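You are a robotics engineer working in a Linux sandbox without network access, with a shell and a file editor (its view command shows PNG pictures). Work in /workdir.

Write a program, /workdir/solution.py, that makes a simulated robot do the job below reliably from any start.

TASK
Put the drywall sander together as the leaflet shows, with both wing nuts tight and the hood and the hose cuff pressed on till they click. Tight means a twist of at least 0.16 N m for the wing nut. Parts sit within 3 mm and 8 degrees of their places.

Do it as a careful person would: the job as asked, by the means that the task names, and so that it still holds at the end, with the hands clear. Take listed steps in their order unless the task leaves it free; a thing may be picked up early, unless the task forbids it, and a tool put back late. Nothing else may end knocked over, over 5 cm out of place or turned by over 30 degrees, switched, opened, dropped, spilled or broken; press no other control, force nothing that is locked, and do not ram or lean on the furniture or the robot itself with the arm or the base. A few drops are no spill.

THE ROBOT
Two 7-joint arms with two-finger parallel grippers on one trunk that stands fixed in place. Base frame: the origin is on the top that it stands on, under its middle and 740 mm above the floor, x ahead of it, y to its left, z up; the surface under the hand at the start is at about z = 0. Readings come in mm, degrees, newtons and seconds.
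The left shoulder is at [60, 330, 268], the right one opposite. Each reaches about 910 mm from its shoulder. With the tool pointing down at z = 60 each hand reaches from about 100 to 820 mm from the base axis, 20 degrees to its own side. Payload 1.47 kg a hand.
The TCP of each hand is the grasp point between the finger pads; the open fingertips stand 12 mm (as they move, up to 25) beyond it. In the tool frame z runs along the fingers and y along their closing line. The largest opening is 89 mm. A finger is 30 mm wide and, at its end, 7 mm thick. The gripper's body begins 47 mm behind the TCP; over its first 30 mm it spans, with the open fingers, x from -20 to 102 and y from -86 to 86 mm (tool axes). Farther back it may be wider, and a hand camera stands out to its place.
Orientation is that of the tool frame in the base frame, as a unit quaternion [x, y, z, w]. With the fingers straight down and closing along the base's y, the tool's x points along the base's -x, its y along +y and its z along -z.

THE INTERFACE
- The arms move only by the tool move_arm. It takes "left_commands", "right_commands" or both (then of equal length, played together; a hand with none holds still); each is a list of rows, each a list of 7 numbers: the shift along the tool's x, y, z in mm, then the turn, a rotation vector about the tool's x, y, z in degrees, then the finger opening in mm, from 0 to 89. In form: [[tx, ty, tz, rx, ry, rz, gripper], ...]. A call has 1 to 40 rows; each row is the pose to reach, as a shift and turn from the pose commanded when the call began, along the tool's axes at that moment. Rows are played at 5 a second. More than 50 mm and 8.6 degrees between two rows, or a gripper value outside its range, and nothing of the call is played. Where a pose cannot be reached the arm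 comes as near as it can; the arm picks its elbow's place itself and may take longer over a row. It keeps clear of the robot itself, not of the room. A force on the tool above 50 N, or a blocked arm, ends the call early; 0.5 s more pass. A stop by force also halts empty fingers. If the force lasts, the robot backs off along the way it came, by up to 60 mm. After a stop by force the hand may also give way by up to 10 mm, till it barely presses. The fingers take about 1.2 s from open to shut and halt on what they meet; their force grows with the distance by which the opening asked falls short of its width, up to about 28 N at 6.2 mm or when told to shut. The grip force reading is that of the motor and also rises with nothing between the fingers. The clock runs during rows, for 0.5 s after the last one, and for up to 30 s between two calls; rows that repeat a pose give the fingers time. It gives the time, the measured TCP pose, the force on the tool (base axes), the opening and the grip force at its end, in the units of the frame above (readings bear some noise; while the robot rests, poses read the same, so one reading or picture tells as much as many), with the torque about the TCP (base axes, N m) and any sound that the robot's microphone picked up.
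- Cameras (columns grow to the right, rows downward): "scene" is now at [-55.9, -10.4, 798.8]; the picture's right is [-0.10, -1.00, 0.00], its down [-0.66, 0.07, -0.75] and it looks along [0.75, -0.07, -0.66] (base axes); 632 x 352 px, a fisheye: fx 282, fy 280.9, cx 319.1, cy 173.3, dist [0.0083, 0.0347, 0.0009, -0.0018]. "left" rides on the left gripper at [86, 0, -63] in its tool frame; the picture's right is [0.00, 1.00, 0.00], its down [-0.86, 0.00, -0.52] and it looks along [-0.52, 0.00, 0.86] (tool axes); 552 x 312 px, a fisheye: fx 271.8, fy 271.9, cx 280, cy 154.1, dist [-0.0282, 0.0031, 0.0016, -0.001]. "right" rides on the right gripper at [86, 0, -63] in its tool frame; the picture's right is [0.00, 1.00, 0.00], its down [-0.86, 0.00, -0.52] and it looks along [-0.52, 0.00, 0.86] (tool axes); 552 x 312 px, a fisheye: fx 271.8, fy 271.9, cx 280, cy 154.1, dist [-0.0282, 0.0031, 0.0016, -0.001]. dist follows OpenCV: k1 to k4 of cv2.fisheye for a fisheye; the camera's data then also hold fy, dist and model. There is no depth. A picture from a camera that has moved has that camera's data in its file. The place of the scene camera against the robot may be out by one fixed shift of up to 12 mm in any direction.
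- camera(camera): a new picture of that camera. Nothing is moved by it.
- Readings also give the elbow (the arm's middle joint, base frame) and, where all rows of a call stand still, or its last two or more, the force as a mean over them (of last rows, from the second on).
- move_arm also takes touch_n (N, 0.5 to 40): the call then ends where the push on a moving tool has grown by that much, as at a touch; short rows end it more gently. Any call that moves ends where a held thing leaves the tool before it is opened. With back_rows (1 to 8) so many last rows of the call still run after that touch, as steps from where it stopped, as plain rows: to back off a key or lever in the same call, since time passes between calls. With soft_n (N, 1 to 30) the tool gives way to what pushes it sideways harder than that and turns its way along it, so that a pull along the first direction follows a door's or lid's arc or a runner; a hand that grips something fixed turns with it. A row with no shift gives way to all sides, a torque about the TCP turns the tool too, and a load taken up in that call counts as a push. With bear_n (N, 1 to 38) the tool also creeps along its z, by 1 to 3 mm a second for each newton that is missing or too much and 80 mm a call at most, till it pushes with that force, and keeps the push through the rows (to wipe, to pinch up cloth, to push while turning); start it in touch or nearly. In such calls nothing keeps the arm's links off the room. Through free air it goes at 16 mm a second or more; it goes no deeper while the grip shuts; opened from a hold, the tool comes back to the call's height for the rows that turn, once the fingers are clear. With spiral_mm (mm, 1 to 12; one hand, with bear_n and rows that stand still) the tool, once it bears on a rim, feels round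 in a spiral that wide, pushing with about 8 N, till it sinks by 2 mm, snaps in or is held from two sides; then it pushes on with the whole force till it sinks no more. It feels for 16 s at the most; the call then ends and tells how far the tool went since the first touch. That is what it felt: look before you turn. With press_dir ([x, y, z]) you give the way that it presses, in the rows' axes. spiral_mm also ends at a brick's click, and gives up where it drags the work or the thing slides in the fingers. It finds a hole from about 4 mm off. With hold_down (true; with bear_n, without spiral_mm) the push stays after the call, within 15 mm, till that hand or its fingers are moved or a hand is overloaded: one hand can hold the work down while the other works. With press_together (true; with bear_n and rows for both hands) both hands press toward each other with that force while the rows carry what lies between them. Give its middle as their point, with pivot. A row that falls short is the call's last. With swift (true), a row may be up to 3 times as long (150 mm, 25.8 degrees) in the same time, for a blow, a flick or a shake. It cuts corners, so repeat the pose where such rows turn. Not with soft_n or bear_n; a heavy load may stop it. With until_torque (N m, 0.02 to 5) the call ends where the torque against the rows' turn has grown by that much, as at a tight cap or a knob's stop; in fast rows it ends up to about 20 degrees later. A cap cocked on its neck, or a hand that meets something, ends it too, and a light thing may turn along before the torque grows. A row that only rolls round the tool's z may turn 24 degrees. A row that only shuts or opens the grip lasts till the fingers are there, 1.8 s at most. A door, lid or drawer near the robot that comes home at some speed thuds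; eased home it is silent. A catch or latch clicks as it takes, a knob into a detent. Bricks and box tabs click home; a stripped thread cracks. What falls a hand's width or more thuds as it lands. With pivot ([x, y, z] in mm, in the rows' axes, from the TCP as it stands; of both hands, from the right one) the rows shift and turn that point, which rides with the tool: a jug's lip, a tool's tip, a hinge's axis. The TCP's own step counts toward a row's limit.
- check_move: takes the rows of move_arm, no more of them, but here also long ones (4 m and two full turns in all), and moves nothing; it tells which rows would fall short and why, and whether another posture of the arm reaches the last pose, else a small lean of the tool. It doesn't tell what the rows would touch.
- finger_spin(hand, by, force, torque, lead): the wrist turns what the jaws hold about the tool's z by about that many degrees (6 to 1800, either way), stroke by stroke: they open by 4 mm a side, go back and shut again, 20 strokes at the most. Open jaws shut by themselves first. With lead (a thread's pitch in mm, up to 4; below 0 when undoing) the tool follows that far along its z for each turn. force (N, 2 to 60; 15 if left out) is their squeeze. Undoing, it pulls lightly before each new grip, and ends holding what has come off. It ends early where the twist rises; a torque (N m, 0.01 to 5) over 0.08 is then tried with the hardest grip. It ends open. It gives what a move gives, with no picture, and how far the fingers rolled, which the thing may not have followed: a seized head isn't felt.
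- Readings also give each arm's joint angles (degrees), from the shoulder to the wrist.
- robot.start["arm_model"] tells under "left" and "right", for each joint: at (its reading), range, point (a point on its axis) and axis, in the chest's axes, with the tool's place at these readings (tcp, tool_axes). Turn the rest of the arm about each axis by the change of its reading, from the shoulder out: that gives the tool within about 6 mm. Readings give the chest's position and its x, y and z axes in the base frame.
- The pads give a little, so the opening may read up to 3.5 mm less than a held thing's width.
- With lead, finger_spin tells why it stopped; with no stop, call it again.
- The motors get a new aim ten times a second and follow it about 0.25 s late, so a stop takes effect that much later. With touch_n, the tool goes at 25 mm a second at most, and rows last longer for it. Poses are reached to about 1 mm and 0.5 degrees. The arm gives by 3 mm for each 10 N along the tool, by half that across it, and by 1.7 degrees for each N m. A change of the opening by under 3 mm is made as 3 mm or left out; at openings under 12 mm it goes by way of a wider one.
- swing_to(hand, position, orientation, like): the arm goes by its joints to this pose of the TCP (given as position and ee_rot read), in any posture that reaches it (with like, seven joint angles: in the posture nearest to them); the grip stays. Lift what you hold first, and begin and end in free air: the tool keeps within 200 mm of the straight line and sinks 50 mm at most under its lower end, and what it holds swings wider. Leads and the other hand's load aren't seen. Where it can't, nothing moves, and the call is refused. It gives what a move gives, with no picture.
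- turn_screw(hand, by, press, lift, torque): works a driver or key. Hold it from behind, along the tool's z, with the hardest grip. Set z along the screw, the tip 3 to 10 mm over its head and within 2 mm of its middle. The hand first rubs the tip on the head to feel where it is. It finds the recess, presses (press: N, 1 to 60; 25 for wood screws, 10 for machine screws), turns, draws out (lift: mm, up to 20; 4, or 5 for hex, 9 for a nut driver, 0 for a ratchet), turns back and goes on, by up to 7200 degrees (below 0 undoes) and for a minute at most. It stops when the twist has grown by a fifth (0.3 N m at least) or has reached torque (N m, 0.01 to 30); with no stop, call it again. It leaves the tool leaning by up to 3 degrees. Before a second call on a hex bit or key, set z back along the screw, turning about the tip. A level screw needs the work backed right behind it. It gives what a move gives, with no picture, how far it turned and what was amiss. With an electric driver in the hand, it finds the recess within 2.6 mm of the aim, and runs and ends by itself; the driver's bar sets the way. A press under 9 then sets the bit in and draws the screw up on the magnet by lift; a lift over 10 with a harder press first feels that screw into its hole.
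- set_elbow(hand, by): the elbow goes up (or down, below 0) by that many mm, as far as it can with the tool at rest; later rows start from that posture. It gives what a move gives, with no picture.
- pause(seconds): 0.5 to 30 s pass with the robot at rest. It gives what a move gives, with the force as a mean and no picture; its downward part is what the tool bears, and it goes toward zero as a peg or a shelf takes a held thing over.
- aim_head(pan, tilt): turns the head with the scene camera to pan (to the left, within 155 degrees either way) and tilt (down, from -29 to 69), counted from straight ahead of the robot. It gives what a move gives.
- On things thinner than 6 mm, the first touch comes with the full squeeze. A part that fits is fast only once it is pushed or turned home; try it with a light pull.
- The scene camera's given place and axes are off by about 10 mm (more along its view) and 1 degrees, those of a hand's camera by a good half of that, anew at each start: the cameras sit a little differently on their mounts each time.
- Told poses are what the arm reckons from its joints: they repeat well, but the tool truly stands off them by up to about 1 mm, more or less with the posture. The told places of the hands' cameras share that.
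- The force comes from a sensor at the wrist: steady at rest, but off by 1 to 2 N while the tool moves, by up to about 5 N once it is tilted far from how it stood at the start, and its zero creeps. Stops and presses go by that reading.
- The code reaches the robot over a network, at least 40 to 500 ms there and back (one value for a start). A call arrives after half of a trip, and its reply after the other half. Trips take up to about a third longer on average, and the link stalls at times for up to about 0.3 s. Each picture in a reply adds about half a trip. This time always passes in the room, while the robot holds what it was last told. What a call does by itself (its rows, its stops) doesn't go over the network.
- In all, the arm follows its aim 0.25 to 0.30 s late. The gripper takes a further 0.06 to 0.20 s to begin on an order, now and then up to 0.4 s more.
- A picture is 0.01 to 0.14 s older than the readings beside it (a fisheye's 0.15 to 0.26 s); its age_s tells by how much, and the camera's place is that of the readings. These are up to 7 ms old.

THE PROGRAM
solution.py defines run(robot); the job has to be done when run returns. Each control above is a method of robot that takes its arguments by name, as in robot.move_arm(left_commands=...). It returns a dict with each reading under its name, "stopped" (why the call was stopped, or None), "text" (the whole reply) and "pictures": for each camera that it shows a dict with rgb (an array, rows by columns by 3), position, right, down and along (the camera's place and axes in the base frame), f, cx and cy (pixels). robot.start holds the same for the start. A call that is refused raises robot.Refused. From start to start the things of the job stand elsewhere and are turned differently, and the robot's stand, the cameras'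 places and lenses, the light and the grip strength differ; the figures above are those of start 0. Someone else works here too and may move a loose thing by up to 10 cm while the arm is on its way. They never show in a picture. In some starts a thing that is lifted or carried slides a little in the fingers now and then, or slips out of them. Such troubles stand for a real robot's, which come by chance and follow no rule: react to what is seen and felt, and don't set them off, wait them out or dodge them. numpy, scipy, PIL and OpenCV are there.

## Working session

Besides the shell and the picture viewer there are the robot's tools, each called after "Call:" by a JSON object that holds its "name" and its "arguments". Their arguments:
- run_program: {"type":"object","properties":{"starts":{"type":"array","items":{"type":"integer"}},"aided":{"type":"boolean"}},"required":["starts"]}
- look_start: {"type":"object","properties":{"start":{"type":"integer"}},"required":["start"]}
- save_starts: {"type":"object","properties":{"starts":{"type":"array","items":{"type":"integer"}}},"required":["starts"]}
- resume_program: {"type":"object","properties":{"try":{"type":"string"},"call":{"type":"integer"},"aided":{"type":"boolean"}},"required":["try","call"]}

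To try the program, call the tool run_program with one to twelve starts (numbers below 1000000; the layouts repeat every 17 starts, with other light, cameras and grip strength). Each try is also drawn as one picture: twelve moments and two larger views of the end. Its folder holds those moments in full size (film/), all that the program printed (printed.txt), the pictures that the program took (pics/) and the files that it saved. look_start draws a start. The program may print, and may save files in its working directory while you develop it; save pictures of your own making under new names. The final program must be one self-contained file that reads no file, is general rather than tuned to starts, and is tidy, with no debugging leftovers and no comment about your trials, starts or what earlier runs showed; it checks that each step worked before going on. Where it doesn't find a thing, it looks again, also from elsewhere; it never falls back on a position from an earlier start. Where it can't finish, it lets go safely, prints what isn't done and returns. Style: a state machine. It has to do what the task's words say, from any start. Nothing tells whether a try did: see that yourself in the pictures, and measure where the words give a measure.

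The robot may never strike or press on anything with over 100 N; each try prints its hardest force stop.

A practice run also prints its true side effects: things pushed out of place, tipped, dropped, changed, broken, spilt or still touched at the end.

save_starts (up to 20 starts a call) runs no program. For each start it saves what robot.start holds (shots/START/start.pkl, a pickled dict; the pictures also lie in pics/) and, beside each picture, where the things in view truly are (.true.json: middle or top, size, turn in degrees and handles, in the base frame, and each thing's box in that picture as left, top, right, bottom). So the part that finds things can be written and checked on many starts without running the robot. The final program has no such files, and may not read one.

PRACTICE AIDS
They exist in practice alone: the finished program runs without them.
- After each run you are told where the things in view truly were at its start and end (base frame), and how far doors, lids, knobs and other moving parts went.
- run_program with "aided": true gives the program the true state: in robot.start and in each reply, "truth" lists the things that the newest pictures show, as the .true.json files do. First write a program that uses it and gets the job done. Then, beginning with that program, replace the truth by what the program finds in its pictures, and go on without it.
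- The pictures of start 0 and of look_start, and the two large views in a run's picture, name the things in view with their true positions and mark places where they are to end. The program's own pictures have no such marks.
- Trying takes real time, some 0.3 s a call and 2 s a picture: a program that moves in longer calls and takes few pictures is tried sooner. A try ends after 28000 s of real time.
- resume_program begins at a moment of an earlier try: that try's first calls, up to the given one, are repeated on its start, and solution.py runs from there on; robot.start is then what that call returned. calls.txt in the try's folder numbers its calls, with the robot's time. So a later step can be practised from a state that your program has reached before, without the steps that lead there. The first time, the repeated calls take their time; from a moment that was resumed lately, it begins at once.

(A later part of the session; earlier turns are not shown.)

Call:
{"name": "run_program", "arguments": {"starts": [2,3,7,10,16,14,15,25,30], "aided": true}}

```text
start 2: the program ran to its end; ended at 1779 s after 877 calls; force stops 0; side effects: none; picture: runs/046_start2/film.png
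truly, at the start (base frame, mm): sander plate middle [271.0, 117.0, 17.0], turned -170.0 degrees; clamp bar middle [361.0, -193.0, 11.0], turned 175.0 degrees; dust grid middle [258.0, 317.0, 17.0], turned -111.0 degrees; clamp bar middle [351.0, -267.0, 11.0], turned -86.0 degrees; suction ring middle [280.0, -207.0, 15.0], turned -134.0 degrees; wing nut middle [177.0, -320.0, 8.0], turned -118.0 degrees; sander hood middle [357.0, 361.0, 46.0], turned -86.0 degrees; wing nut middle [216.0, -283.0, 14.0], turned -162.0 degrees; hose cuff middle [248.0, -357.0, 26.0], turned 18.0 degrees; sander leaflet middle [582.0, 30.0, 133.0], turned -89.0 degrees; sander hood board middle [313.0, 358.0, 6.0], turned -86.0 degrees; sander parts board middle [306.0, -270.0, 6.0], turned -86.0 degrees; finishing trowel middle [820.0, -300.0, 174.0], turned -90.0 degrees
truly, at the end (base frame, mm): sander plate middle [276.0, 117.0, 17.0], turned -170.0 degrees; clamp bar middle [394.0, 137.0, 19.0], turned 10.0 degrees; clamp bar middle [157.0, 97.0, 19.0], turned 11.0 degrees; suction ring middle [217.0, 106.0, 51.0], turned 106.0 degrees; wing nut middle [157.0, 96.0, 34.0], turned 1.0 degrees; sander hood middle [276.0, 117.0, 54.0], turned -170.0 degrees; wing nut middle [395.0, 138.0, 34.0], turned 160.0 degrees; hose cuff middle [217.0, 106.0, 92.0], turned -126.0 degrees; orange crew t-shirt middle [142.0, 793.0, 44.0], its own corners (two of the hem, then the upper outer ends) [[48.0, 785.0, 3.0], [152.0, 812.0, 2.0], [61.0, 664.0, 12.0], [73.0, 852.0, 1.0]], the middle of its top edge [252.0, 761.0, 4.0], 12% lying open
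[1010s #482]    STOP stopped in row 1 (right hand): the held thing left the tool; the commanded pose is now the measured one
[1013s #484] pick: the wing nut lies askew in the fingers
[1773s #875] the sander is assembled
[1779s #877] cpu 330 swings 43 bar:12 bar:6 nut:2 T0.32/6.0 slid-rim nut:6 T0.30/6.0 grid:5 hood:1 snap ring:1 cuff:1 snap

start 3: the program ran to its end; ended at 1759 s after 896 calls; force stops 0; side effects: none; picture: runs/046_start3/film.png
truly, at the start (base frame, mm): sander plate middle [292.0, 183.0, 17.0], turned 69.0 degrees; clamp bar middle [297.0, -78.0, 11.0], turned -87.0 degrees; dust grid middle [200.0, 475.0, 17.0], turned -90.0 degrees; clamp bar middle [301.0, -148.0, 11.0], turned -87.0 degrees; suction ring middle [270.0, -212.0, 15.0], turned -109.0 degrees; wing nut middle [121.0, -211.0, 8.0], turned -145.0 degrees; sander hood middle [316.0, 441.0, 32.0], turned 88.0 degrees; wing nut middle [195.0, -118.0, 14.0], turned -149.0 degrees; hose cuff middle [209.0, -227.0, 36.0], turned -87.0 degrees; sander leaflet middle [515.0, 114.0, 133.0], turned -85.0 degrees; sander hood board middle [260.0, 475.0, 6.0], turned -90.0 degrees; sander parts board middle [256.0, -150.0, 6.0], turned -87.0 degrees
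truly, at the end (base frame, mm): sander plate middle [293.0, 182.0, 17.0], turned 69.0 degrees; clamp bar middle [336.0, 295.0, 19.0], turned -111.0 degrees; clamp bar middle [249.0, 70.0, 19.0], turned -111.0 degrees; suction ring middle [315.0, 238.0, 51.0], turned -150.0 degrees; wing nut middle [336.0, 295.0, 34.0], turned 20.0 degrees; sander hood middle [293.0, 182.0, 54.0], turned 69.0 degrees; wing nut middle [250.0, 70.0, 34.0], turned -100.0 degrees; hose cuff middle [315.0, 238.0, 92.0], turned 68.0 degrees; orange crew t-shirt middle [92.0, 893.0, 44.0], its own corners (two of the hem, then the upper outer ends) [[-2.0, 885.0, 3.0], [103.0, 912.0, 2.0], [12.0, 764.0, 12.0], [24.0, 952.0, 1.0]], the middle of its top edge [202.0, 861.0, 4.0], 12% lying open; sander hood board middle [260.0, 475.0, 6.0], turned -90.0 degrees
[343s #209]    STOP stopped in row 10 (left hand): the held thing left the tool; the commanded pose is now the measured one
[343s #209] fit: the left arm did not arrive: stopped in row 10 (left hand): the held thing left the tool; the commanded pose is now the measured one
[520s #290] measure: the left arm reaches none of the poses asked
[589s #303] measure: the left arm reaches none of the poses asked
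[813s #418] pick: the wing nut has been moved
[1755s #894] the sander is assembled
[1759s #896] cpu 520 swings 38 bar:1 bar:1 slid-rim nut:1 T0.33/6.0 nut:1 T0.30/6.0 grid:1 hood:1 snap ring:1 cuff:1 snap

start 7: the simulator could not run this start; take another

start 10: the program ran to its end; ended at 1419 s after 704 calls; force stops 0; side effects: none; picture: runs/046_start10/film.png
truly, at the start (base frame, mm): sander plate middle [277.0, 172.0, 17.0], turned -142.0 degrees; clamp bar middle [341.0, -40.0, 11.0], turned 81.0 degrees; dust grid middle [261.0, 511.0, 17.0], turned -87.0 degrees; clamp bar middle [296.0, -133.0, 11.0], turned -123.0 degrees; suction ring middle [328.0, -215.0, 15.0], turned 25.0 degrees; wing nut middle [178.0, -206.0, 9.0], turned 156.0 degrees; sander hood middle [366.0, 516.0, 46.0], turned -87.0 degrees; wing nut middle [166.0, -133.0, 8.0], turned 133.0 degrees; hose cuff middle [260.0, -210.0, 36.0], turned -90.0 degrees; sander hood board middle [321.0, 514.0, 6.0], turned -87.0 degrees; sander leaflet middle [584.0, 133.0, 133.0], turned -90.0 degrees; sander parts board middle [310.0, -135.0, 6.0], turned -90.0 degrees
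truly, at the end (base frame, mm): sander plate middle [273.0, 176.0, 17.0], turned -140.0 degrees; clamp bar middle [181.0, 99.0, 19.0], turned -141.0 degrees; clamp bar middle [367.0, 253.0, 19.0], turned 40.0 degrees; suction ring middle [227.0, 137.0, 51.0], turned 83.0 degrees; wing nut middle [181.0, 99.0, 34.0], turned 86.0 degrees; sander hood middle [273.0, 176.0, 54.0], turned -140.0 degrees; wing nut middle [366.0, 252.0, 34.0], turned 168.0 degrees; hose cuff middle [227.0, 137.0, 92.0], turned 21.0 degrees; orange crew t-shirt middle [142.0, 893.0, 44.0], its own corners (two of the hem, then the upper outer ends) [[48.0, 885.0, 3.0], [153.0, 912.0, 2.0], [62.0, 764.0, 12.0], [74.0, 952.0, 1.0]], the middle of its top edge [252.0, 861.0, 4.0], 12% lying open; sander hood board middle [321.0, 514.0, 6.0], turned -87.0 degrees
[1414s #702] the sander is assembled
[1419s #704] cpu 106 swings 28 bar:3 bar:2 nut:1 T0.38/6.0 nut:8 T0.32/6.0 grid:4 hood:1 snap ring:1 cuff:1 snap

start 16: the program ran to its end; ended at 1032 s after 547 calls; force stops 0; side effects: none; picture: runs/046_start16/film.png
truly, at the start (base frame, mm): sander plate middle [221.0, 121.0, 17.0], turned 68.0 degrees; clamp bar middle [300.0, -120.0, 11.0], turned -88.0 degrees; dust grid middle [208.0, 438.0, 17.0], turned -85.0 degrees; clamp bar middle [302.0, -190.0, 11.0], turned -88.0 degrees; suction ring middle [335.0, -261.0, 15.0], turned 129.0 degrees; wing nut middle [132.0, -266.0, 9.0], turned 131.0 degrees; sander hood middle [312.0, 447.0, 46.0], turned -85.0 degrees; wing nut middle [158.0, -143.0, 13.0], turned 6.0 degrees; hose cuff middle [210.0, -268.0, 36.0], turned -88.0 degrees; sander leaflet middle [505.0, 78.0, 133.0], turned -87.0 degrees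; sander hood board middle [267.0, 443.0, 6.0], turned -85.0 degrees; sander parts board middle [257.0, -191.0, 6.0], turned -88.0 degrees; finishing trowel middle [770.0, -250.0, 174.0], turned -90.0 degrees
truly, at the end (base frame, mm): sander plate middle [221.0, 122.0, 17.0], turned 69.0 degrees; clamp bar middle [178.0, 9.0, 19.0], turned 69.0 degrees; dust grid middle [208.0, 438.0, 17.0], turned -85.0 degrees; clamp bar middle [265.0, 234.0, 19.0], turned -111.0 degrees; suction ring middle [369.0, -260.0, 15.0], turned 128.0 degrees; wing nut middle [133.0, -267.0, 7.0], turned 107.0 degrees; sander hood middle [312.0, 447.0, 46.0], turned -85.0 degrees; wing nut middle [177.0, 10.0, 34.0], turned 158.0 degrees; hose cuff middle [244.0, -266.0, 36.0], turned -89.0 degrees; orange crew t-shirt middle [92.0, 843.0, 44.0], its own corners (two of the hem, then the upper outer ends) [[-2.0, 835.0, 3.0], [103.0, 862.0, 2.0], [12.0, 714.0, 12.0], [23.0, 902.0, 1.0]], the middle of its top edge [202.0, 811.0, 4.0], 12% lying open; sander hood board middle [267.0, 443.0, 6.0], turned -85.0 degrees
[760s #426] pick: no clear way for the right arm
[776s #434] make_room: no way to take the wing nut
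[796s #438] make_room: no way to take the wing nut
[871s #479] make_room: no way to take the wing nut
[896s #489] make_room: no way to take the wing nut
[920s #496] make_room: no way to take the wing nut
[990s #537] make_room: no way to take the wing nut
[1013s #544] make_room: no way to take the wing nut
[1013s #544] not done: wing nut, dust grid, hood, suction ring, hose cuff
[1032s #547] cpu 261 swings 28 bar:1 bar:1 nut:1 T0.31/6.0 slid-rim

start 14: the program ran to its end; ended at 1568 s after 920 calls; force stops 0; side effects: none; picture: runs/046_start14/film.png
truly, at the start (base frame, mm): sander plate middle [237.0, 104.0, 17.0], turned -100.0 degrees; clamp bar middle [306.0, -115.0, 11.0], turned -87.0 degrees; dust grid middle [208.0, 454.0, 17.0], turned -95.0 degrees; clamp bar middle [309.0, -185.0, 11.0], turned -87.0 degrees; suction ring middle [290.0, -240.0, 15.0], turned 94.0 degrees; wing nut middle [218.0, -147.0, 13.0], turned 67.0 degrees; sander hood middle [312.0, 445.0, 46.0], turned -95.0 degrees; wing nut middle [180.0, -209.0, 13.0], turned 35.0 degrees; hose cuff middle [193.0, -281.0, 26.0], turned 58.0 degrees; sander leaflet middle [505.0, 84.0, 133.0], turned -89.0 degrees; finishing trowel middle [770.0, -250.0, 174.0], turned -90.0 degrees; sander hood board middle [268.0, 449.0, 6.0], turned -95.0 degrees; sander parts board middle [264.0, -187.0, 6.0], turned -87.0 degrees; laser switch middle [897.0, -246.0, 229.0], turned to -0.0 degrees (shut 0.0, open 52.0); laser level middle [900.0, -231.0, 180.0], turned -10.0 degrees
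truly, at the end (base frame, mm): sander plate middle [238.0, 107.0, 17.0], turned -100.0 degrees; clamp bar middle [259.0, 226.0, 19.0], turned -100.0 degrees; clamp bar middle [217.0, -11.0, 19.0], turned 80.0 degrees; suction ring middle [248.0, 167.0, 51.0], turned -136.0 degrees; wing nut middle [218.0, -11.0, 34.0], turned -50.0 degrees; sander hood middle [238.0, 107.0, 54.0], turned 80.0 degrees; wing nut middle [259.0, 226.0, 34.0], turned 90.0 degrees; hose cuff middle [249.0, 167.0, 92.0], turned -80.0 degrees; orange crew t-shirt middle [92.0, 843.0, 44.0], its own corners (two of the hem, then the upper outer ends) [[-2.0, 835.0, 3.0], [102.0, 862.0, 2.0], [11.0, 714.0, 12.0], [23.0, 902.0, 1.0]], the middle of its top edge [202.0, 811.0, 4.0], 12% lying open; sander hood board middle [268.0, 449.0, 6.0], turned -95.0 degrees
truly, parts that move: laser switch turns from 0 (shut) to 52 (open) degrees: -0 at the start, -0 to -0 on the way, -0 at the end
[800s #465] pick: the wing nut has been moved
[1564s #918] the sander is assembled
[1568s #920] cpu 176 swings 43 bar:1 bar:8 nut:1 T0.32/6.0 nut:1 T0.30/6.0 grid:1 hood:2 snap ring:2 cuff:22 snap

start 15: the simulator could not run this start; take another

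start 25: the simulator could not run this start; take another

start 30: the simulator could not run this start; take another
```

```bash
cd /workdir && ls runs | tail -9 && ls -la runs/046_start7 runs/046_start15 && sed -n '/screwed/,$p' runs/046_start16/log.txt | cut -c1-220 | head -90
```

```text
046_start10
046_start14
046_start15
046_start16
046_start2
046_start25
046_start3
046_start30
046_start7
runs/046_start15:
total 140
drwxr-xr-x   4 agent agent   4096 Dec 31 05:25 .
drwxr-xr-x 103 agent agent   4096 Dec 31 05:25 ..
drwxr-xr-x   2 agent agent   4096 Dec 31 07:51 .link
-rw-r--r--   1 agent agent   2000 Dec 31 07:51 log.txt
drwxr-xr-x   2 agent agent   4096 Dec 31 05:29 pics
-rw-r--r--   1 agent agent      0 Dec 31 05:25 printed.txt
-rw-r--r--   1 agent agent 121948 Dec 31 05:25 solution.py

runs/046_start7:
total 256
drwxr-xr-x   4 agent agent   4096 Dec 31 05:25 .
drwxr-xr-x 103 agent agent   4096 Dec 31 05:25 ..
drwxr-xr-x   2 agent agent  69632 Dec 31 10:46 .link
-rw-r--r--   1 agent agent  35347 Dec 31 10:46 log.txt
drwxr-xr-x   2 agent agent  12288 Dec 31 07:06 pics
-rw-r--r--   1 agent agent   1096 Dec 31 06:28 printed.txt
-rw-r--r--   1 agent agent 121948 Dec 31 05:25 solution.py
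[606s c82 #346]   screwed 5.98
[606s c82 #346]   twists [0.0, 0.01, 0.01, 0.01, 0.0, -0.01, -0.01, 0.0, -0.0, 0.01, -0.0, -0.0, -0.03, 0.17, 0.19, 0.23, 0.27, 0.31]
[609s c84 #348] plan none wing nut 2s
[634s c87 #357] measured r wing nut [ 131.3 -266.6   10.3] yaw -37.4 tilt 73 err [ 0.3 -0.6  1.3] true yaw 129.0 tilt 80 match 0.7
[634s c89 #357] plan none wing nut 2s
[634s c89 #357] MAKE_ROOM
[660s c90 #368]        [ 361.6 -188.5   30.6] [-0.5  0.5  0.8] stopped in row 17 (left hand): the force on the tool changed by as much as was asked; the commanded pose now lies on the row's line, as far along as the tool
[660s c90 #368]     feel [ 361.6 -188.5   30.6] touch goal [ 361.9 -187.7   27.8] F [-0.5  0.5  0.8]
[664s c90 #370]        [ 401.3 -187.8   32.7] [-1.8  0.   0.6] None
[666s c90 #372]   slid rim [40.   1.2  0. ]
[716s c101 #411] surveyed; missing [] boards 2
[716s c105 #411] plan none wing nut 3s
[731s c105 #413]    blocked: the right arm has no posture for that pose [-31.8 -11.8 -30.  115.   -6.1  75.2  18.8] [ 116.6 -192.9   80.3] [-27.8  -5.6   0. ] 101
[739s c106 #419] measured r wing nut [ 132.5 -267.7    7.4] yaw -75.6 tilt 91 err [-0.5 -0.7  0.4] true yaw 107.0 tilt 90 match 0.81
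[739s c118 #419] plan r places 3 w 32/48 lean 36 tool [-21.9  -1.6  18.4] [ 285.  -217.7   13.5] tilt 91 room 0.8 12s
[739s c118 #419] PICK
[754s c118 #420]     grip 48 -> 47.9 z 80.6 80.6 F [-0.7 -0.1  0.9]
[754s c118 #421]    check: (row 21: the arm would meet the robot's body; short by 2.0 mm and 4.0 degrees; another posture of the arm reaches the last pose)
[760s c118 #425]    check: (row 2: the arm would meet the robot's body; short by 3.0 mm and 5.0 degrees; another posture of the arm reaches the last pose)
[760s c118 #426]    check: (row 2: the arm would meet the robot's body; short by 3.0 mm and 5.0 degrees; another posture of the arm reaches the last pose)
[760s c118 #426]    blocked: no clear way for the right arm [ 19.1 -29.7  38.4 169.5  10.1  70.5 -12.7] [ 139.2 -261.8   74. ] [-31.8  16.8   0. ] -118
[760s c118 #426] !! pick: no clear way for the right arm
[760s c118 #426] RECOVER
[762s c123 #427] plan none wing nut 4s
[776s c124 #434] measured r wing nut [ 132.4 -266.8    7.7] yaw -94.3 tilt 96 err [-0.6  0.2  0.7] true yaw 107.0 tilt 90 match 0.89
[776s c128 #434] plan none wing nut 4s
[776s c128 #434] MAKE_ROOM
[776s c134 #434] plan none wing nut 5s
[776s c135 #434] !! make_room: no way to take the wing nut
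[776s c135 #434] RECOVER
[790s c140 #435] plan none wing nut 5s
[796s c141 #438] measured r wing nut [ 132.4 -267.1    7.5] yaw -88.7 tilt 95 err [-0.6 -0.1  0.5] true yaw 107.0 tilt 90 match 0.88
[796s c145 #438] plan none wing nut 4s
[796s c145 #438] MAKE_ROOM
[796s c150 #438] plan none wing nut 5s
[796s c151 #438] !! make_room: no way to take the wing nut
[796s c151 #438] RECOVER
[844s c164 #471] surveyed; missing [] boards 2
[844s c169 #471] plan none wing nut 5s
[863s c169 #473]    blocked: the right arm has no posture for that pose [-38.2 -11.  -24.4 115.   -4.7  75.2   9.5] [ 106.  -196.6   80.2] [-26.7  -9.4   0. ] 109
[871s c170 #479] measured r wing nut [ 132.3 -267.6    7.4] yaw -75.6 tilt 91 err [-0.7 -0.6  0.4] true yaw 107.0 tilt 90 match 0.81
[871s c175 #479] plan none wing nut 4s
[871s c175 #479] MAKE_ROOM
[871s c181 #479] plan none wing nut 5s
[871s c181 #479] !! make_room: no way to take the wing nut
[871s c181 #479] RECOVER
[885s c186 #480] plan none wing nut 5s
[896s c187 #489] measured r wing nut [ 132.3 -267.6    7.5] yaw -71.8 tilt 90 err [-0.7 -0.6  0.5] true yaw 107.0 tilt 90 match 0.84
[896s c192 #489] plan none wing nut 5s
[896s c192 #489] MAKE_ROOM
[896s c199 #489] plan none wing nut 6s
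[896s c199 #489] !! make_room: no way to take the wing nut
[896s c199 #489] RECOVER
[911s c204 #490] plan none wing nut 5s
[920s c206 #496] measured r wing nut [ 132.4 -267.7    7.4] yaw -75.6 tilt 91 err [-0.6 -0.7  0.4] true yaw 107.0 tilt 90 match 0.82
[920s c211 #496] plan none wing nut 5s
[920s c211 #496] MAKE_ROOM
[920s c216 #496] plan none wing nut 5s
[920s c217 #496] !! make_room: no way to take the wing nut
[920s c217 #496] RECOVER
[969s c227 #529] surveyed; missing [] boards 2
[969s c231 #529] plan none wing nut 4s
[990s c232 #537] measured r wing nut [ 132.5 -267.7    7.4] yaw -73.6 tilt 90 err [-0.5 -0.7  0.4] true yaw 107.0 tilt 90 match 0.84
[990s c237 #537] plan none wing nut 4s
[990s c237 #537] MAKE_ROOM
[990s c242 #537] plan none wing nut 5s
[990s c243 #537] !! make_room: no way to take the wing nut
[990s c243 #537] RECOVER
[1004s c247 #538] plan none wing nut 4s
[1013s c249 #544] measured r wing nut [ 132.6 -267.6    7.4] yaw -75.7 tilt 91 err [-0.4 -0.6  0.4] true yaw 107.0 tilt 90 match 0.87
[1013s c254 #544] plan none wing nut 5s
[1013s c254 #544] MAKE_ROOM
[1013s c260 #544] plan none wing nut 6s
[1013s c261 #544] !! make_room: no way to take the wing nut
[1013s c261 #544] !! not done: wing nut, dust grid, hood, suction ring, hose cuff
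[1032s c261 #547] !! cpu 261 swings 28 bar:1 bar:1 nut:1 T0.31/6.0 slid-rim
```

```bash
cd /workdir && for r in runs/04[1-6]_*; do echo "$r start $(stat -c %y $r/solution.py | cut -c12-19) logend $(stat -c %y $r/log.txt 2>/dev/null| cut -c12-19) printed $(stat -c %y $r/printed.txt | cut -c12-19) pics $(ls $r/pics | wc -l) firstpic $(stat -c %y $r/pics/$(ls $r/pics | head -1) | cut -c12-19) lastpic $(stat -c %y $r/pics/$(ls $r/pics | tail -1) | cut -c12-19) film $(stat -c %y $r/film.png 2>/dev/null | cut -c12-19) $(tail -1 $r/log.txt | cut -c1-30)"; done; nproc; uptime
```

```text
runs/041_start0 start 00:22:02 logend 01:03:25 printed 01:03:25 pics 172 firstpic 00:00:00 lastpic 00:00:00 film 00:00:00 [1155s c68 #654] !! cpu 68 swi
runs/041_start10 start 00:22:23 logend 00:51:16 printed 00:51:16 pics 154 firstpic 00:00:00 lastpic 00:00:00 film 00:00:00 [858s c73 #472] !! cpu 73 swin
runs/041_start12 start 00:22:01 logend 01:13:24 printed 01:13:24 pics 196 firstpic 00:00:00 lastpic 00:00:00 film 00:00:00 [1424s c165 #797] !! cpu 165 s
runs/041_start16 start 00:22:00 logend 00:49:38 printed 00:49:38 pics 158 firstpic 00:00:00 lastpic 00:00:00 film 00:00:00 [812s c71 #490] !! cpu 71 swin
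runs/041_start2 start 00:22:02 logend 00:37:08 printed 00:37:08 pics 118 firstpic 00:00:00 lastpic 00:00:00 film 00:00:00 [500s c68 #285] !! cpu 68 swin
runs/041_start3 start 00:22:24 logend 00:45:38 printed 00:45:38 pics 136 firstpic 00:00:00 lastpic 00:00:00 film 00:00:00 [675s c71 #389] !! cpu 71 swin
runs/041_start7 start 00:22:26 logend 00:50:58 printed 00:50:58 pics 168 firstpic 00:00:00 lastpic 00:00:00 film 00:00:00 [864s c80 #506] !! cpu 80 swin
runs/041_start9 start 00:22:23 logend 01:09:26 printed 01:09:26 pics 190 firstpic 00:00:00 lastpic 00:00:00 film 00:00:00 [1294s c115 #720] !! cpu 115 s
runs/042_start10 start 01:25:07 logend 01:32:51 printed 01:32:51 pics 62 firstpic 00:00:00 lastpic 00:00:00 film 00:00:00 [318s c77 #206] !! cpu 77 swin
runs/042_start16 start 01:25:06 logend 01:46:14 printed 01:46:14 pics 132 firstpic 00:00:00 lastpic 00:00:00 film 00:00:00 [697s c157 #399] !! cpu 157 sw
runs/042_start2 start 01:24:48 logend 01:33:35 printed 01:33:35 pics 82 firstpic 00:00:00 lastpic 00:00:00 film 00:00:00 [379s c65 #216] !! cpu 65 swin
runs/042_start3 start 01:24:48 logend 01:32:45 printed 01:32:45 pics 78 firstpic 00:00:00 lastpic 00:00:00 film 00:00:00 [335s c61 #198] !! cpu 61 swin
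runs/042_start6 start 01:24:48 logend 01:37:13 printed 01:37:13 pics 102 firstpic 00:00:00 lastpic 00:00:00 film 00:00:00 [457s c43 #304] !! cpu 43 swin
runs/042_start7 start 01:24:48 logend 01:36:32 printed 01:36:32 pics 84 firstpic 00:00:00 lastpic 00:00:00 film 00:00:00 [411s c196 #192] !! cpu 196 sw
runs/043_start4 start 01:48:42 logend  printed 01:59:28 pics 6 firstpic 00:00:00 lastpic 00:00:00 film 00:00:00 
runs/044_start10 start 02:05:30 logend 02:16:58 printed 02:16:58 pics 84 firstpic 00:00:00 lastpic 00:00:00 film 00:00:00 [400s c38 #225] !! cpu 38 swin
runs/044_start16 start 02:05:29 logend 02:13:35 printed 02:13:35 pics 80 firstpic 00:00:00 lastpic 00:00:00 film 00:00:00 [270s c54 #171] !! cpu 54 swin
runs/044_start2 start 02:05:49 logend 02:21:19 printed 02:21:19 pics 112 firstpic 00:00:00 lastpic 00:00:00 film 00:00:00 [466s c51 #271] !! cpu 51 swin
runs/044_start3 start 02:05:30 logend 02:19:45 printed 02:19:45 pics 102 firstpic 00:00:00 lastpic 00:00:00 film 00:00:00 [453s c60 #275] !! cpu 60 swin
runs/044_start7 start 02:05:31 logend 02:29:22 printed 02:29:22 pics 142 firstpic 00:00:00 lastpic 00:00:00 film 00:00:00 [705s c68 #422] !! cpu 68 swin
runs/045_start1 start 03:08:04 logend 04:01:08 printed 04:01:08 pics 214 firstpic 00:00:00 lastpic 00:00:00 film 00:00:00 [1452s c226 #809] !! cpu 226 s
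runs/045_start11 start 03:07:34 logend 03:53:22 printed 03:53:22 pics 164 firstpic 00:00:00 lastpic 00:00:00 film 00:00:00 [1287s c113 #682] !! cpu 113 s
runs/045_start13 start 03:07:34 logend 04:16:57 printed 03:07:34 pics 52 firstpic 00:00:00 lastpic 00:00:00 film  [164s c3259 #113] plan r place
runs/045_start16 start 03:08:00 logend 03:43:06 printed 03:43:06 pics 172 firstpic 00:00:00 lastpic 00:00:00 film 00:00:00 [980s c278 #517] !! cpu 278 sw
runs/045_start4 start 03:07:32 logend 04:00:23 printed 04:00:23 pics 198 firstpic 00:00:00 lastpic 00:00:00 film 00:00:00 [1447s c129 #826] !! cpu 129 s
runs/045_start5 start 03:07:34 logend 03:55:26 printed 03:55:26 pics 162 firstpic 00:00:00 lastpic 00:00:00 film 00:00:00 [1268s c225 #638] !! cpu 225 s
runs/045_start6 start 03:08:05 logend 04:05:12 printed 04:05:12 pics 234 firstpic 00:00:00 lastpic 00:00:00 film 00:00:00 [1599s c167 #946] !! cpu 167 s
runs/045_start8 start 03:08:04 logend 04:37:33 printed 03:08:04 pics 60 firstpic 00:00:00 lastpic 00:00:00 film  [220s c4393 #124] PICK
runs/046_start10 start 05:25:13 logend 06:13:13 printed 06:13:13 pics 156 firstpic 00:00:00 lastpic 00:00:00 film 00:00:00 [1419s c106 #704] !! cpu 106 s
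runs/046_start14 start 05:24:51 logend 06:24:56 printed 06:24:56 pics 214 firstpic 00:00:00 lastpic 00:00:00 film 00:00:00 [1568s c176 #920] !! cpu 176 s
runs/046_start15 start 05:25:33 logend 07:51:22 printed 05:25:33 pics 52 firstpic 00:00:00 lastpic 00:00:00 film  [175s c4372 #120] plan r place
runs/046_start16 start 05:25:13 logend 06:09:25 printed 06:09:25 pics 182 firstpic 00:00:00 lastpic 00:00:00 film 00:00:00 [1032s c261 #547] !! cpu 261 s
runs/046_start2 start 05:25:11 logend 06:36:30 printed 06:36:30 pics 204 firstpic 00:00:00 lastpic 00:00:00 film 00:00:00 [1779s c330 #877] !! cpu 330 s
runs/046_start25 start 05:24:52 logend 06:28:47 printed 05:24:52 pics 52 firstpic 00:00:00 lastpic 00:00:00 film  [191s c1213 #115] plan r place
runs/046_start3 start 05:24:52 logend 06:48:44 printed 06:48:44 pics 254 firstpic 00:00:00 lastpic 00:00:00 film 00:00:00 [1759s c520 #896] !! cpu 520 s
runs/046_start30 start 05:24:52 logend 08:00:34 printed 05:24:52 pics 56 firstpic 00:00:00 lastpic 00:00:00 film  [220s c4716 #130] plan r place
runs/046_start7 start 05:25:13 logend 10:46:10 printed 06:28:01 pics 324 firstpic 00:00:00 lastpic 00:00:00 film  [2276s c12403 #1152] plan r pl
2
 11:18:59 up 1 day, 44 min,  0 users,  load average: 0.00, 0.00, 0.10tail: cannot open 'runs/043_start4/log.txt' for reading: No such file or directory
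```

```bash
cd /workdir && for s in 7 15 25 30; do echo "== $s"; cat runs/046_start$s/printed.txt | cut -c1-200; tail -8 runs/046_start$s/log.txt | cut -c1-200; done
```

```text
== 7
[401s #234] BUG error("OpenCV(4.12.0) /io/opencv/modules/imgproc/src/imgwarp.cpp:1703: error: (-215:Assertion failed) !_map1.empty() in function 'remap'\n")
[401s #234] measure: OpenCV(4.12.0) /io/opencv/modules/imgproc/src/imgwarp.cpp:1703: error: (-215:Assertion failed) !_map1.empty() in function 'remap'

[434s #248] pick: the fingers met something on their way to the wing nut
[725s #380]    STOP stopped in row 3 (left hand): the held thing left the tool; the commanded pose is now the measured one
[725s #380] pick: the wing nut slipped out of the fingers
[999s #540]    STOP stopped in row 23 (right hand): the held thing left the tool; the commanded pose is now the measured one
[999s #540] restage: the right arm did not arrive: stopped in row 23 (right hand): the held thing left the tool; the commanded pose is now the measured one
[1074s #563]    STOP stopped in row 1 (right hand): the held thing left the tool; the commanded pose is now the measured one
[1077s #565] pick: the wing nut lies askew in the fingers
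[1159s #614] pick: the fingers did not close rightly on the wing nut
[2262s c688 #1145]     lower [ 220.8 -101.2  102. ] - exp z 107.3 F 4 w 28.1
[2264s c688 #1146]     lower [ 220.9 -101.8   99.1] touch exp z 99.3 F 4 w 28.1
[2264s c688 #1146]   inserted, depth 8.2
[2264s c688 #1146] PRESS
[2274s c688 #1150]    SOUND heard: snap
[2274s c688 #1150]     feel [ 221.  -102.2  119.4] touch goal [ 220.9 -101.8  101.3] F [0.4 1.1 1.4]
[2275s c688 #1151]   pressed True stood -0.2 over
[2276s c12403 #1152] plan r places 3 w 43/59 lean 0 tool [-2.7 -2.7 28.1] [285.1 197.5   8.5] tilt 7 room 0.8 11715s
== 15
[157s c17 #110]   take width 26.1
[157s c17 #110] FIT
[165s c17 #114]     lower [343.6  89.7  60.3] touch exp z 60.1 F 7 w 26.1
[166s c17 #115]   ledge +0.2
[169s c17 #117]     lower [348.3  86.2  54.4] - exp z 60.3 F 7 w 26.1
[172s c17 #118]     lower [348.7  87.2  43.2] touch exp z 40.3 F 7 w 26.1
[172s c17 #118]   inserted, depth 17.1
[175s c4372 #120] plan r places 3 w 26/42 lean 0 tool [ 0.  27.  25.3] [ 325.5 -152.8    6. ] tilt 0 room 0.8 4355s
== 25
[171s c17 #105]   take width 26.0
[171s c17 #105] FIT
[180s c17 #109]     lower [355.7 114.2  63.7] touch exp z 61.6 F 7 w 26.0
[181s c17 #110]   ledge +2.1
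[185s c17 #112]     lower [348.6 112.1  57.7] - exp z 63.7 F 7 w 26.0
[188s c17 #113]     lower [349.3 112.3  43.8] touch exp z 43.7 F 7 w 26.0
[188s c17 #113]   inserted, depth 19.9
[191s c1213 #115] plan r places 3 w 26/42 lean 6 tool [ -0.  -24.8  26.5] [ 303.3 -168.6    6. ] tilt 0 room 0.8 1196s
== 30
[200s c36 #120]   take width 26.0
[200s c36 #120] FIT
[208s c36 #124]     lower [341.5  89.5  61.1] touch exp z 61.0 F 7 w 26.0
[209s c36 #125]   ledge +0.1
[213s c36 #127]     lower [344.8  83.1  55.5] - exp z 61.1 F 7 w 26.0
[216s c36 #128]     lower [344.7  83.3  43. ] touch exp z 41.1 F 7 w 26.0
[216s c36 #128]   inserted, depth 18.1
[220s c4716 #130] plan r places 3 w 10/26 lean 11 tool [-21.3 -23.    5. ] [ 298.2 -103.5   18.9] tilt 79 room 0.8 4680s
```

```bash
cd /workdir && for s in 15 25 30; do echo "== $s"; cat runs/046_start$s/log.txt | cut -c1-170 | grep -v lower; done; cat dev/mock.py | head -60; ls shots 2>/dev/null | head -30; ls shots/8 shots/8/pics 2>/dev/null
```

```text
== 15
[62s c4 #51] mount left [-3.4 -1.4  2. ] [-0.29, -0.43, -0.35] 9
[76s c5 #59]    check: (row 13: the arm would meet the other arm; short by 5.0 mm and 0.0 degrees; no clear posture reaches the last pose from here; it does with the tool
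[76s c5 #60]    check: (row 12: the arm would meet the other arm; short by 5.0 mm and 0.0 degrees; no clear posture reaches the last pose from here; it does with the tool
[76s c5 #61]    check: (row 12: the arm would meet the other arm; short by 5.0 mm and 0.0 degrees; no clear posture reaches the last pose from here; it does with the tool
[92s c6 #73] mount right [ 3.1  4.2 -8.3] [-0.52, 0.66, 0.18] 9
[92s c14 #73] surveyed; missing [] boards 2
[92s c14 #73] plan r seats 2 w 26/42 lean 0 tool [ 0.   0.  27.4] room 2.5 0s
[124s c15 #92] measured r clamp bar [ 340.7 -181.9   11.1] yaw 80.9 tilt 0 err [-0.3 -0.9  0.1] true yaw -99.0 tilt 0 match 0.95
[124s c15 #92] plan r seats 2 w 26/42 lean 0 tool [ 0.   0.  27.4] room 2.5 0s
[124s c15 #92] PICK
[124s c16 #92]    blocked: no clear way for the right arm [-27.4 -23.1  56.5 148.4  24.6  49.9 150.7] [278. 174. 204.] [-15.6  19.3   0. ] 39
[139s c17 #99] plate r plate [245.7 147.5  17. ] yaw 149.5 tilt 0 err [ 0.7 -0.5  0. ] true yaw -30.0 tilt 0 match 0.92
[141s c17 #100]     grip 42 -> 41.7 z 208.4 208.3 F [ 0.1  0.  -0.2]
[150s c17 #107]   confirm 0.98 [ 0.1  0.  -0.1]
[154s c17 #108]     feel [ 340.3 -181.3   33. ] - goal [ 340.7 -181.9   33.4] F [ 0.2  0.  -0.1]
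[155s c17 #109]     grip 16 -> 26.1 z 33.0 32.2 F [ 0.  -0.3 -0.2]
[157s c17 #110]   take width 26.1
[157s c17 #110] FIT
[166s c17 #115]   ledge +0.2
[172s c17 #118]   inserted, depth 17.1
[175s c4372 #120] plan r places 3 w 26/42 lean 0 tool [ 0.  27.  25.3] [ 325.5 -152.8    6. ] tilt 0 room 0.8 4355s
== 25
[69s c4 #53] mount left [ 2.   3.3 -7. ] [0.25, -0.3, 0.14] 9
[97s c5 #71] mount right [0.1 0.6 8.5] [-0.61, -0.01, 0.24] 9
[97s c15 #71] surveyed; missing [] boards 2
[97s c15 #71] plan r seats 2 w 26/42 lean 0 tool [ 0.   0.  27.4] room 2.5 0s
[131s c16 #87] measured r clamp bar [ 297.6 -175.    11. ] yaw 96.2 tilt 0 err [-0.4  1.   0. ] true yaw -84.0 tilt 0 match 0.97
[131s c16 #87] plan r seats 2 w 26/42 lean 0 tool [ 0.   0.  27.4] room 2.5 0s
[131s c16 #87] PICK
[158s c17 #98] plate r plate [232.2  83.7  17. ] yaw 13.9 tilt 0 err [-0.8  0.7  0. ] true yaw -166.0 tilt 0 match 0.68
[160s c17 #99]     grip 42 -> 42.1 z 208.0 208.2 F [-0.5 -0.2  0.1]
[163s c17 #102]   confirm 0.97 [-0.3 -0.  -0.1]
[168s c17 #103]     feel [ 297.9 -175.1   33.6] - goal [ 297.6 -175.    33.4] F [-0.2 -0.3  0.1]
[169s c17 #104]     grip 16 -> 26.0 z 33.6 33.6 F [-0.2 -0.3  0.2]
[171s c17 #105]   take width 26.0
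[171s c17 #105] FIT
[181s c17 #110]   ledge +2.1
[188s c17 #113]   inserted, depth 19.9
[191s c1213 #115] plan r places 3 w 26/42 lean 6 tool [ -0.  -24.8  26.5] [ 303.3 -168.6    6. ] tilt 0 room 0.8 1196s
== 30
[66s c4 #50] mount left [-22.6  -7.6  -6.8] [-0.35, 4.84, -2.48] 9
[96s c6 #69] mount right [-1.8  0.4  6. ] [-0.12, 0.01, -0.51] 9
[96s c34 #69] surveyed; missing [] boards 2
[96s c34 #69] plan none clamp bar 0s
[174s c35 #98]    blocked: no clear way for the right arm [ -1.5   0.5  49.9 131.2  -9.8  64.8 157.2] [328.1 -76.5 110.6] [-17.5   4.2   0. ] 77
[179s c35 #104] measured r clamp bar [ 314.9 -130.6   11.1] yaw 93.2 tilt 0 err [ 0.9 -0.6  0.1] true yaw -87.0 tilt 0 match 0.98
[179s c35 #104] plan r seats 2 w 26/42 lean 0 tool [ 0.   0.  27.4] room 2.5 0s
[179s c35 #104] PICK
[186s c36 #110] plate r plate [279.5 183.9  17. ] yaw 122.8 tilt 0 err [ 1.5 -0.1 -0. ] true yaw 123.0 tilt 0 match 0.73
[188s c36 #111]     grip 42 -> 42.3 z 208.4 208.4 F [-0.5  0.   0.4]
[193s c36 #117]   confirm 0.97 [ 0.1 -0.1 -0.1]
[197s c36 #118]     feel [ 315.7 -130.2   33.1] - goal [ 314.9 -130.7   33.4] F [-0.4 -0.3  0.6]
[199s c36 #119]     grip 16 -> 26.0 z 33.1 33.1 F [-0.3  0.   0.9]
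[200s c36 #120]   take width 26.0
[200s c36 #120] FIT
[209s c36 #125]   ledge +0.1
[216s c36 #128]   inserted, depth 18.1
[220s c4716 #130] plan r places 3 w 10/26 lean 11 tool [-21.3 -23.    5. ] [ 298.2 -103.5   18.9] tilt 79 room 0.8 4680s
import pickle,json,numpy as np,sys,copy
from scipy.spatial.transform import Rotation
def truth(i):
    out={}
    for c in('scene','left','right'):
        for t in json.load(open(f'/workdir/shots/{i}/pics/000_{c}.true.json'))['things']:
            if 'yaw' in t: out[(t['name'],tuple(t['centre']))]=t
    return list(out.values())
class Mock:
    class Refused(Exception): pass
    def __init__(s,S,i):
        s.S=S; s.start=pickle.load(open(f'/workdir/shots/{i}/start.pkl','rb')); s.start['truth']=truth(i); s.start["text"]=""; s.r=dict(s.start); s.rows=0
        s.ch={h:S.Chain(s.start['arm_model'][h],S.shift(0,0,268)) for h in('left','right')}
        for h in s.ch: s.set(h,np.array(s.start[h+'_joint angles']))
    def set(s,h,q):
        T=s.ch[h].forward(q[None])[0][0]; s.r=dict(s.r,stopped=None)
        s.r[h+'_joint angles']=list(q); s.r[h+'_position']=list(T[:3,3]); s.r[h+'_ee_rot']=list(Rotation.from_matrix(T[:3,:3]).as_quat())
    def move_arm(s,**k):
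        S=s.S
        for h in s.ch:
            rows=k.get(h+'_commands')
            if rows:
                assert len(rows)<=40
                q=np.array(s.r[h+'_joint angles']); T=s.ch[h].forward(q[None])[0][0]
                path=[T@S.shift(*r[:3])@S.spin(*r[3:6]) for r in rows]
                for A,B in zip([T]+path,path):
                    d,a=S.gap(A,B); assert d<=50 and a<=24,(d,a)
                Q=s.ch[h].follow(q[None],path); s.rows+=len(rows)+3
                assert not np.isnan(Q).any()
                s.set(h,Q[-1,0]); s.r[h+'_grip_width']=rows[-1][6]
        return s.r
    def swing_to(s,hand,position,orientation,like): s.set(hand,np.array(like)); return s.r
    def check_move(s,**k): return {'text':'every row is in reach'}
    def camera(s,camera): return dict(s.r,pictures={camera:{}})
if __name__=='__main__':
    sys.path.insert(0,'/workdir'); import solution as S,os
    os.chdir('/tmp')
    for i in map(int,sys.argv[1:]):
        m=Mock(S,i); print('==',i); S.run(m); print(m.rows/5,'s')
0
1
10
11
12
13
14
15
16
2
3
4
5
6
7
8
9
shots/8:
pics
start.pkl

shots/8/pics:
000_left.json
000_left.png
000_left.true.json
000_right.json
000_right.png
000_right.true.json
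000_scene.json
000_scene.png
000_scene.true.json
```

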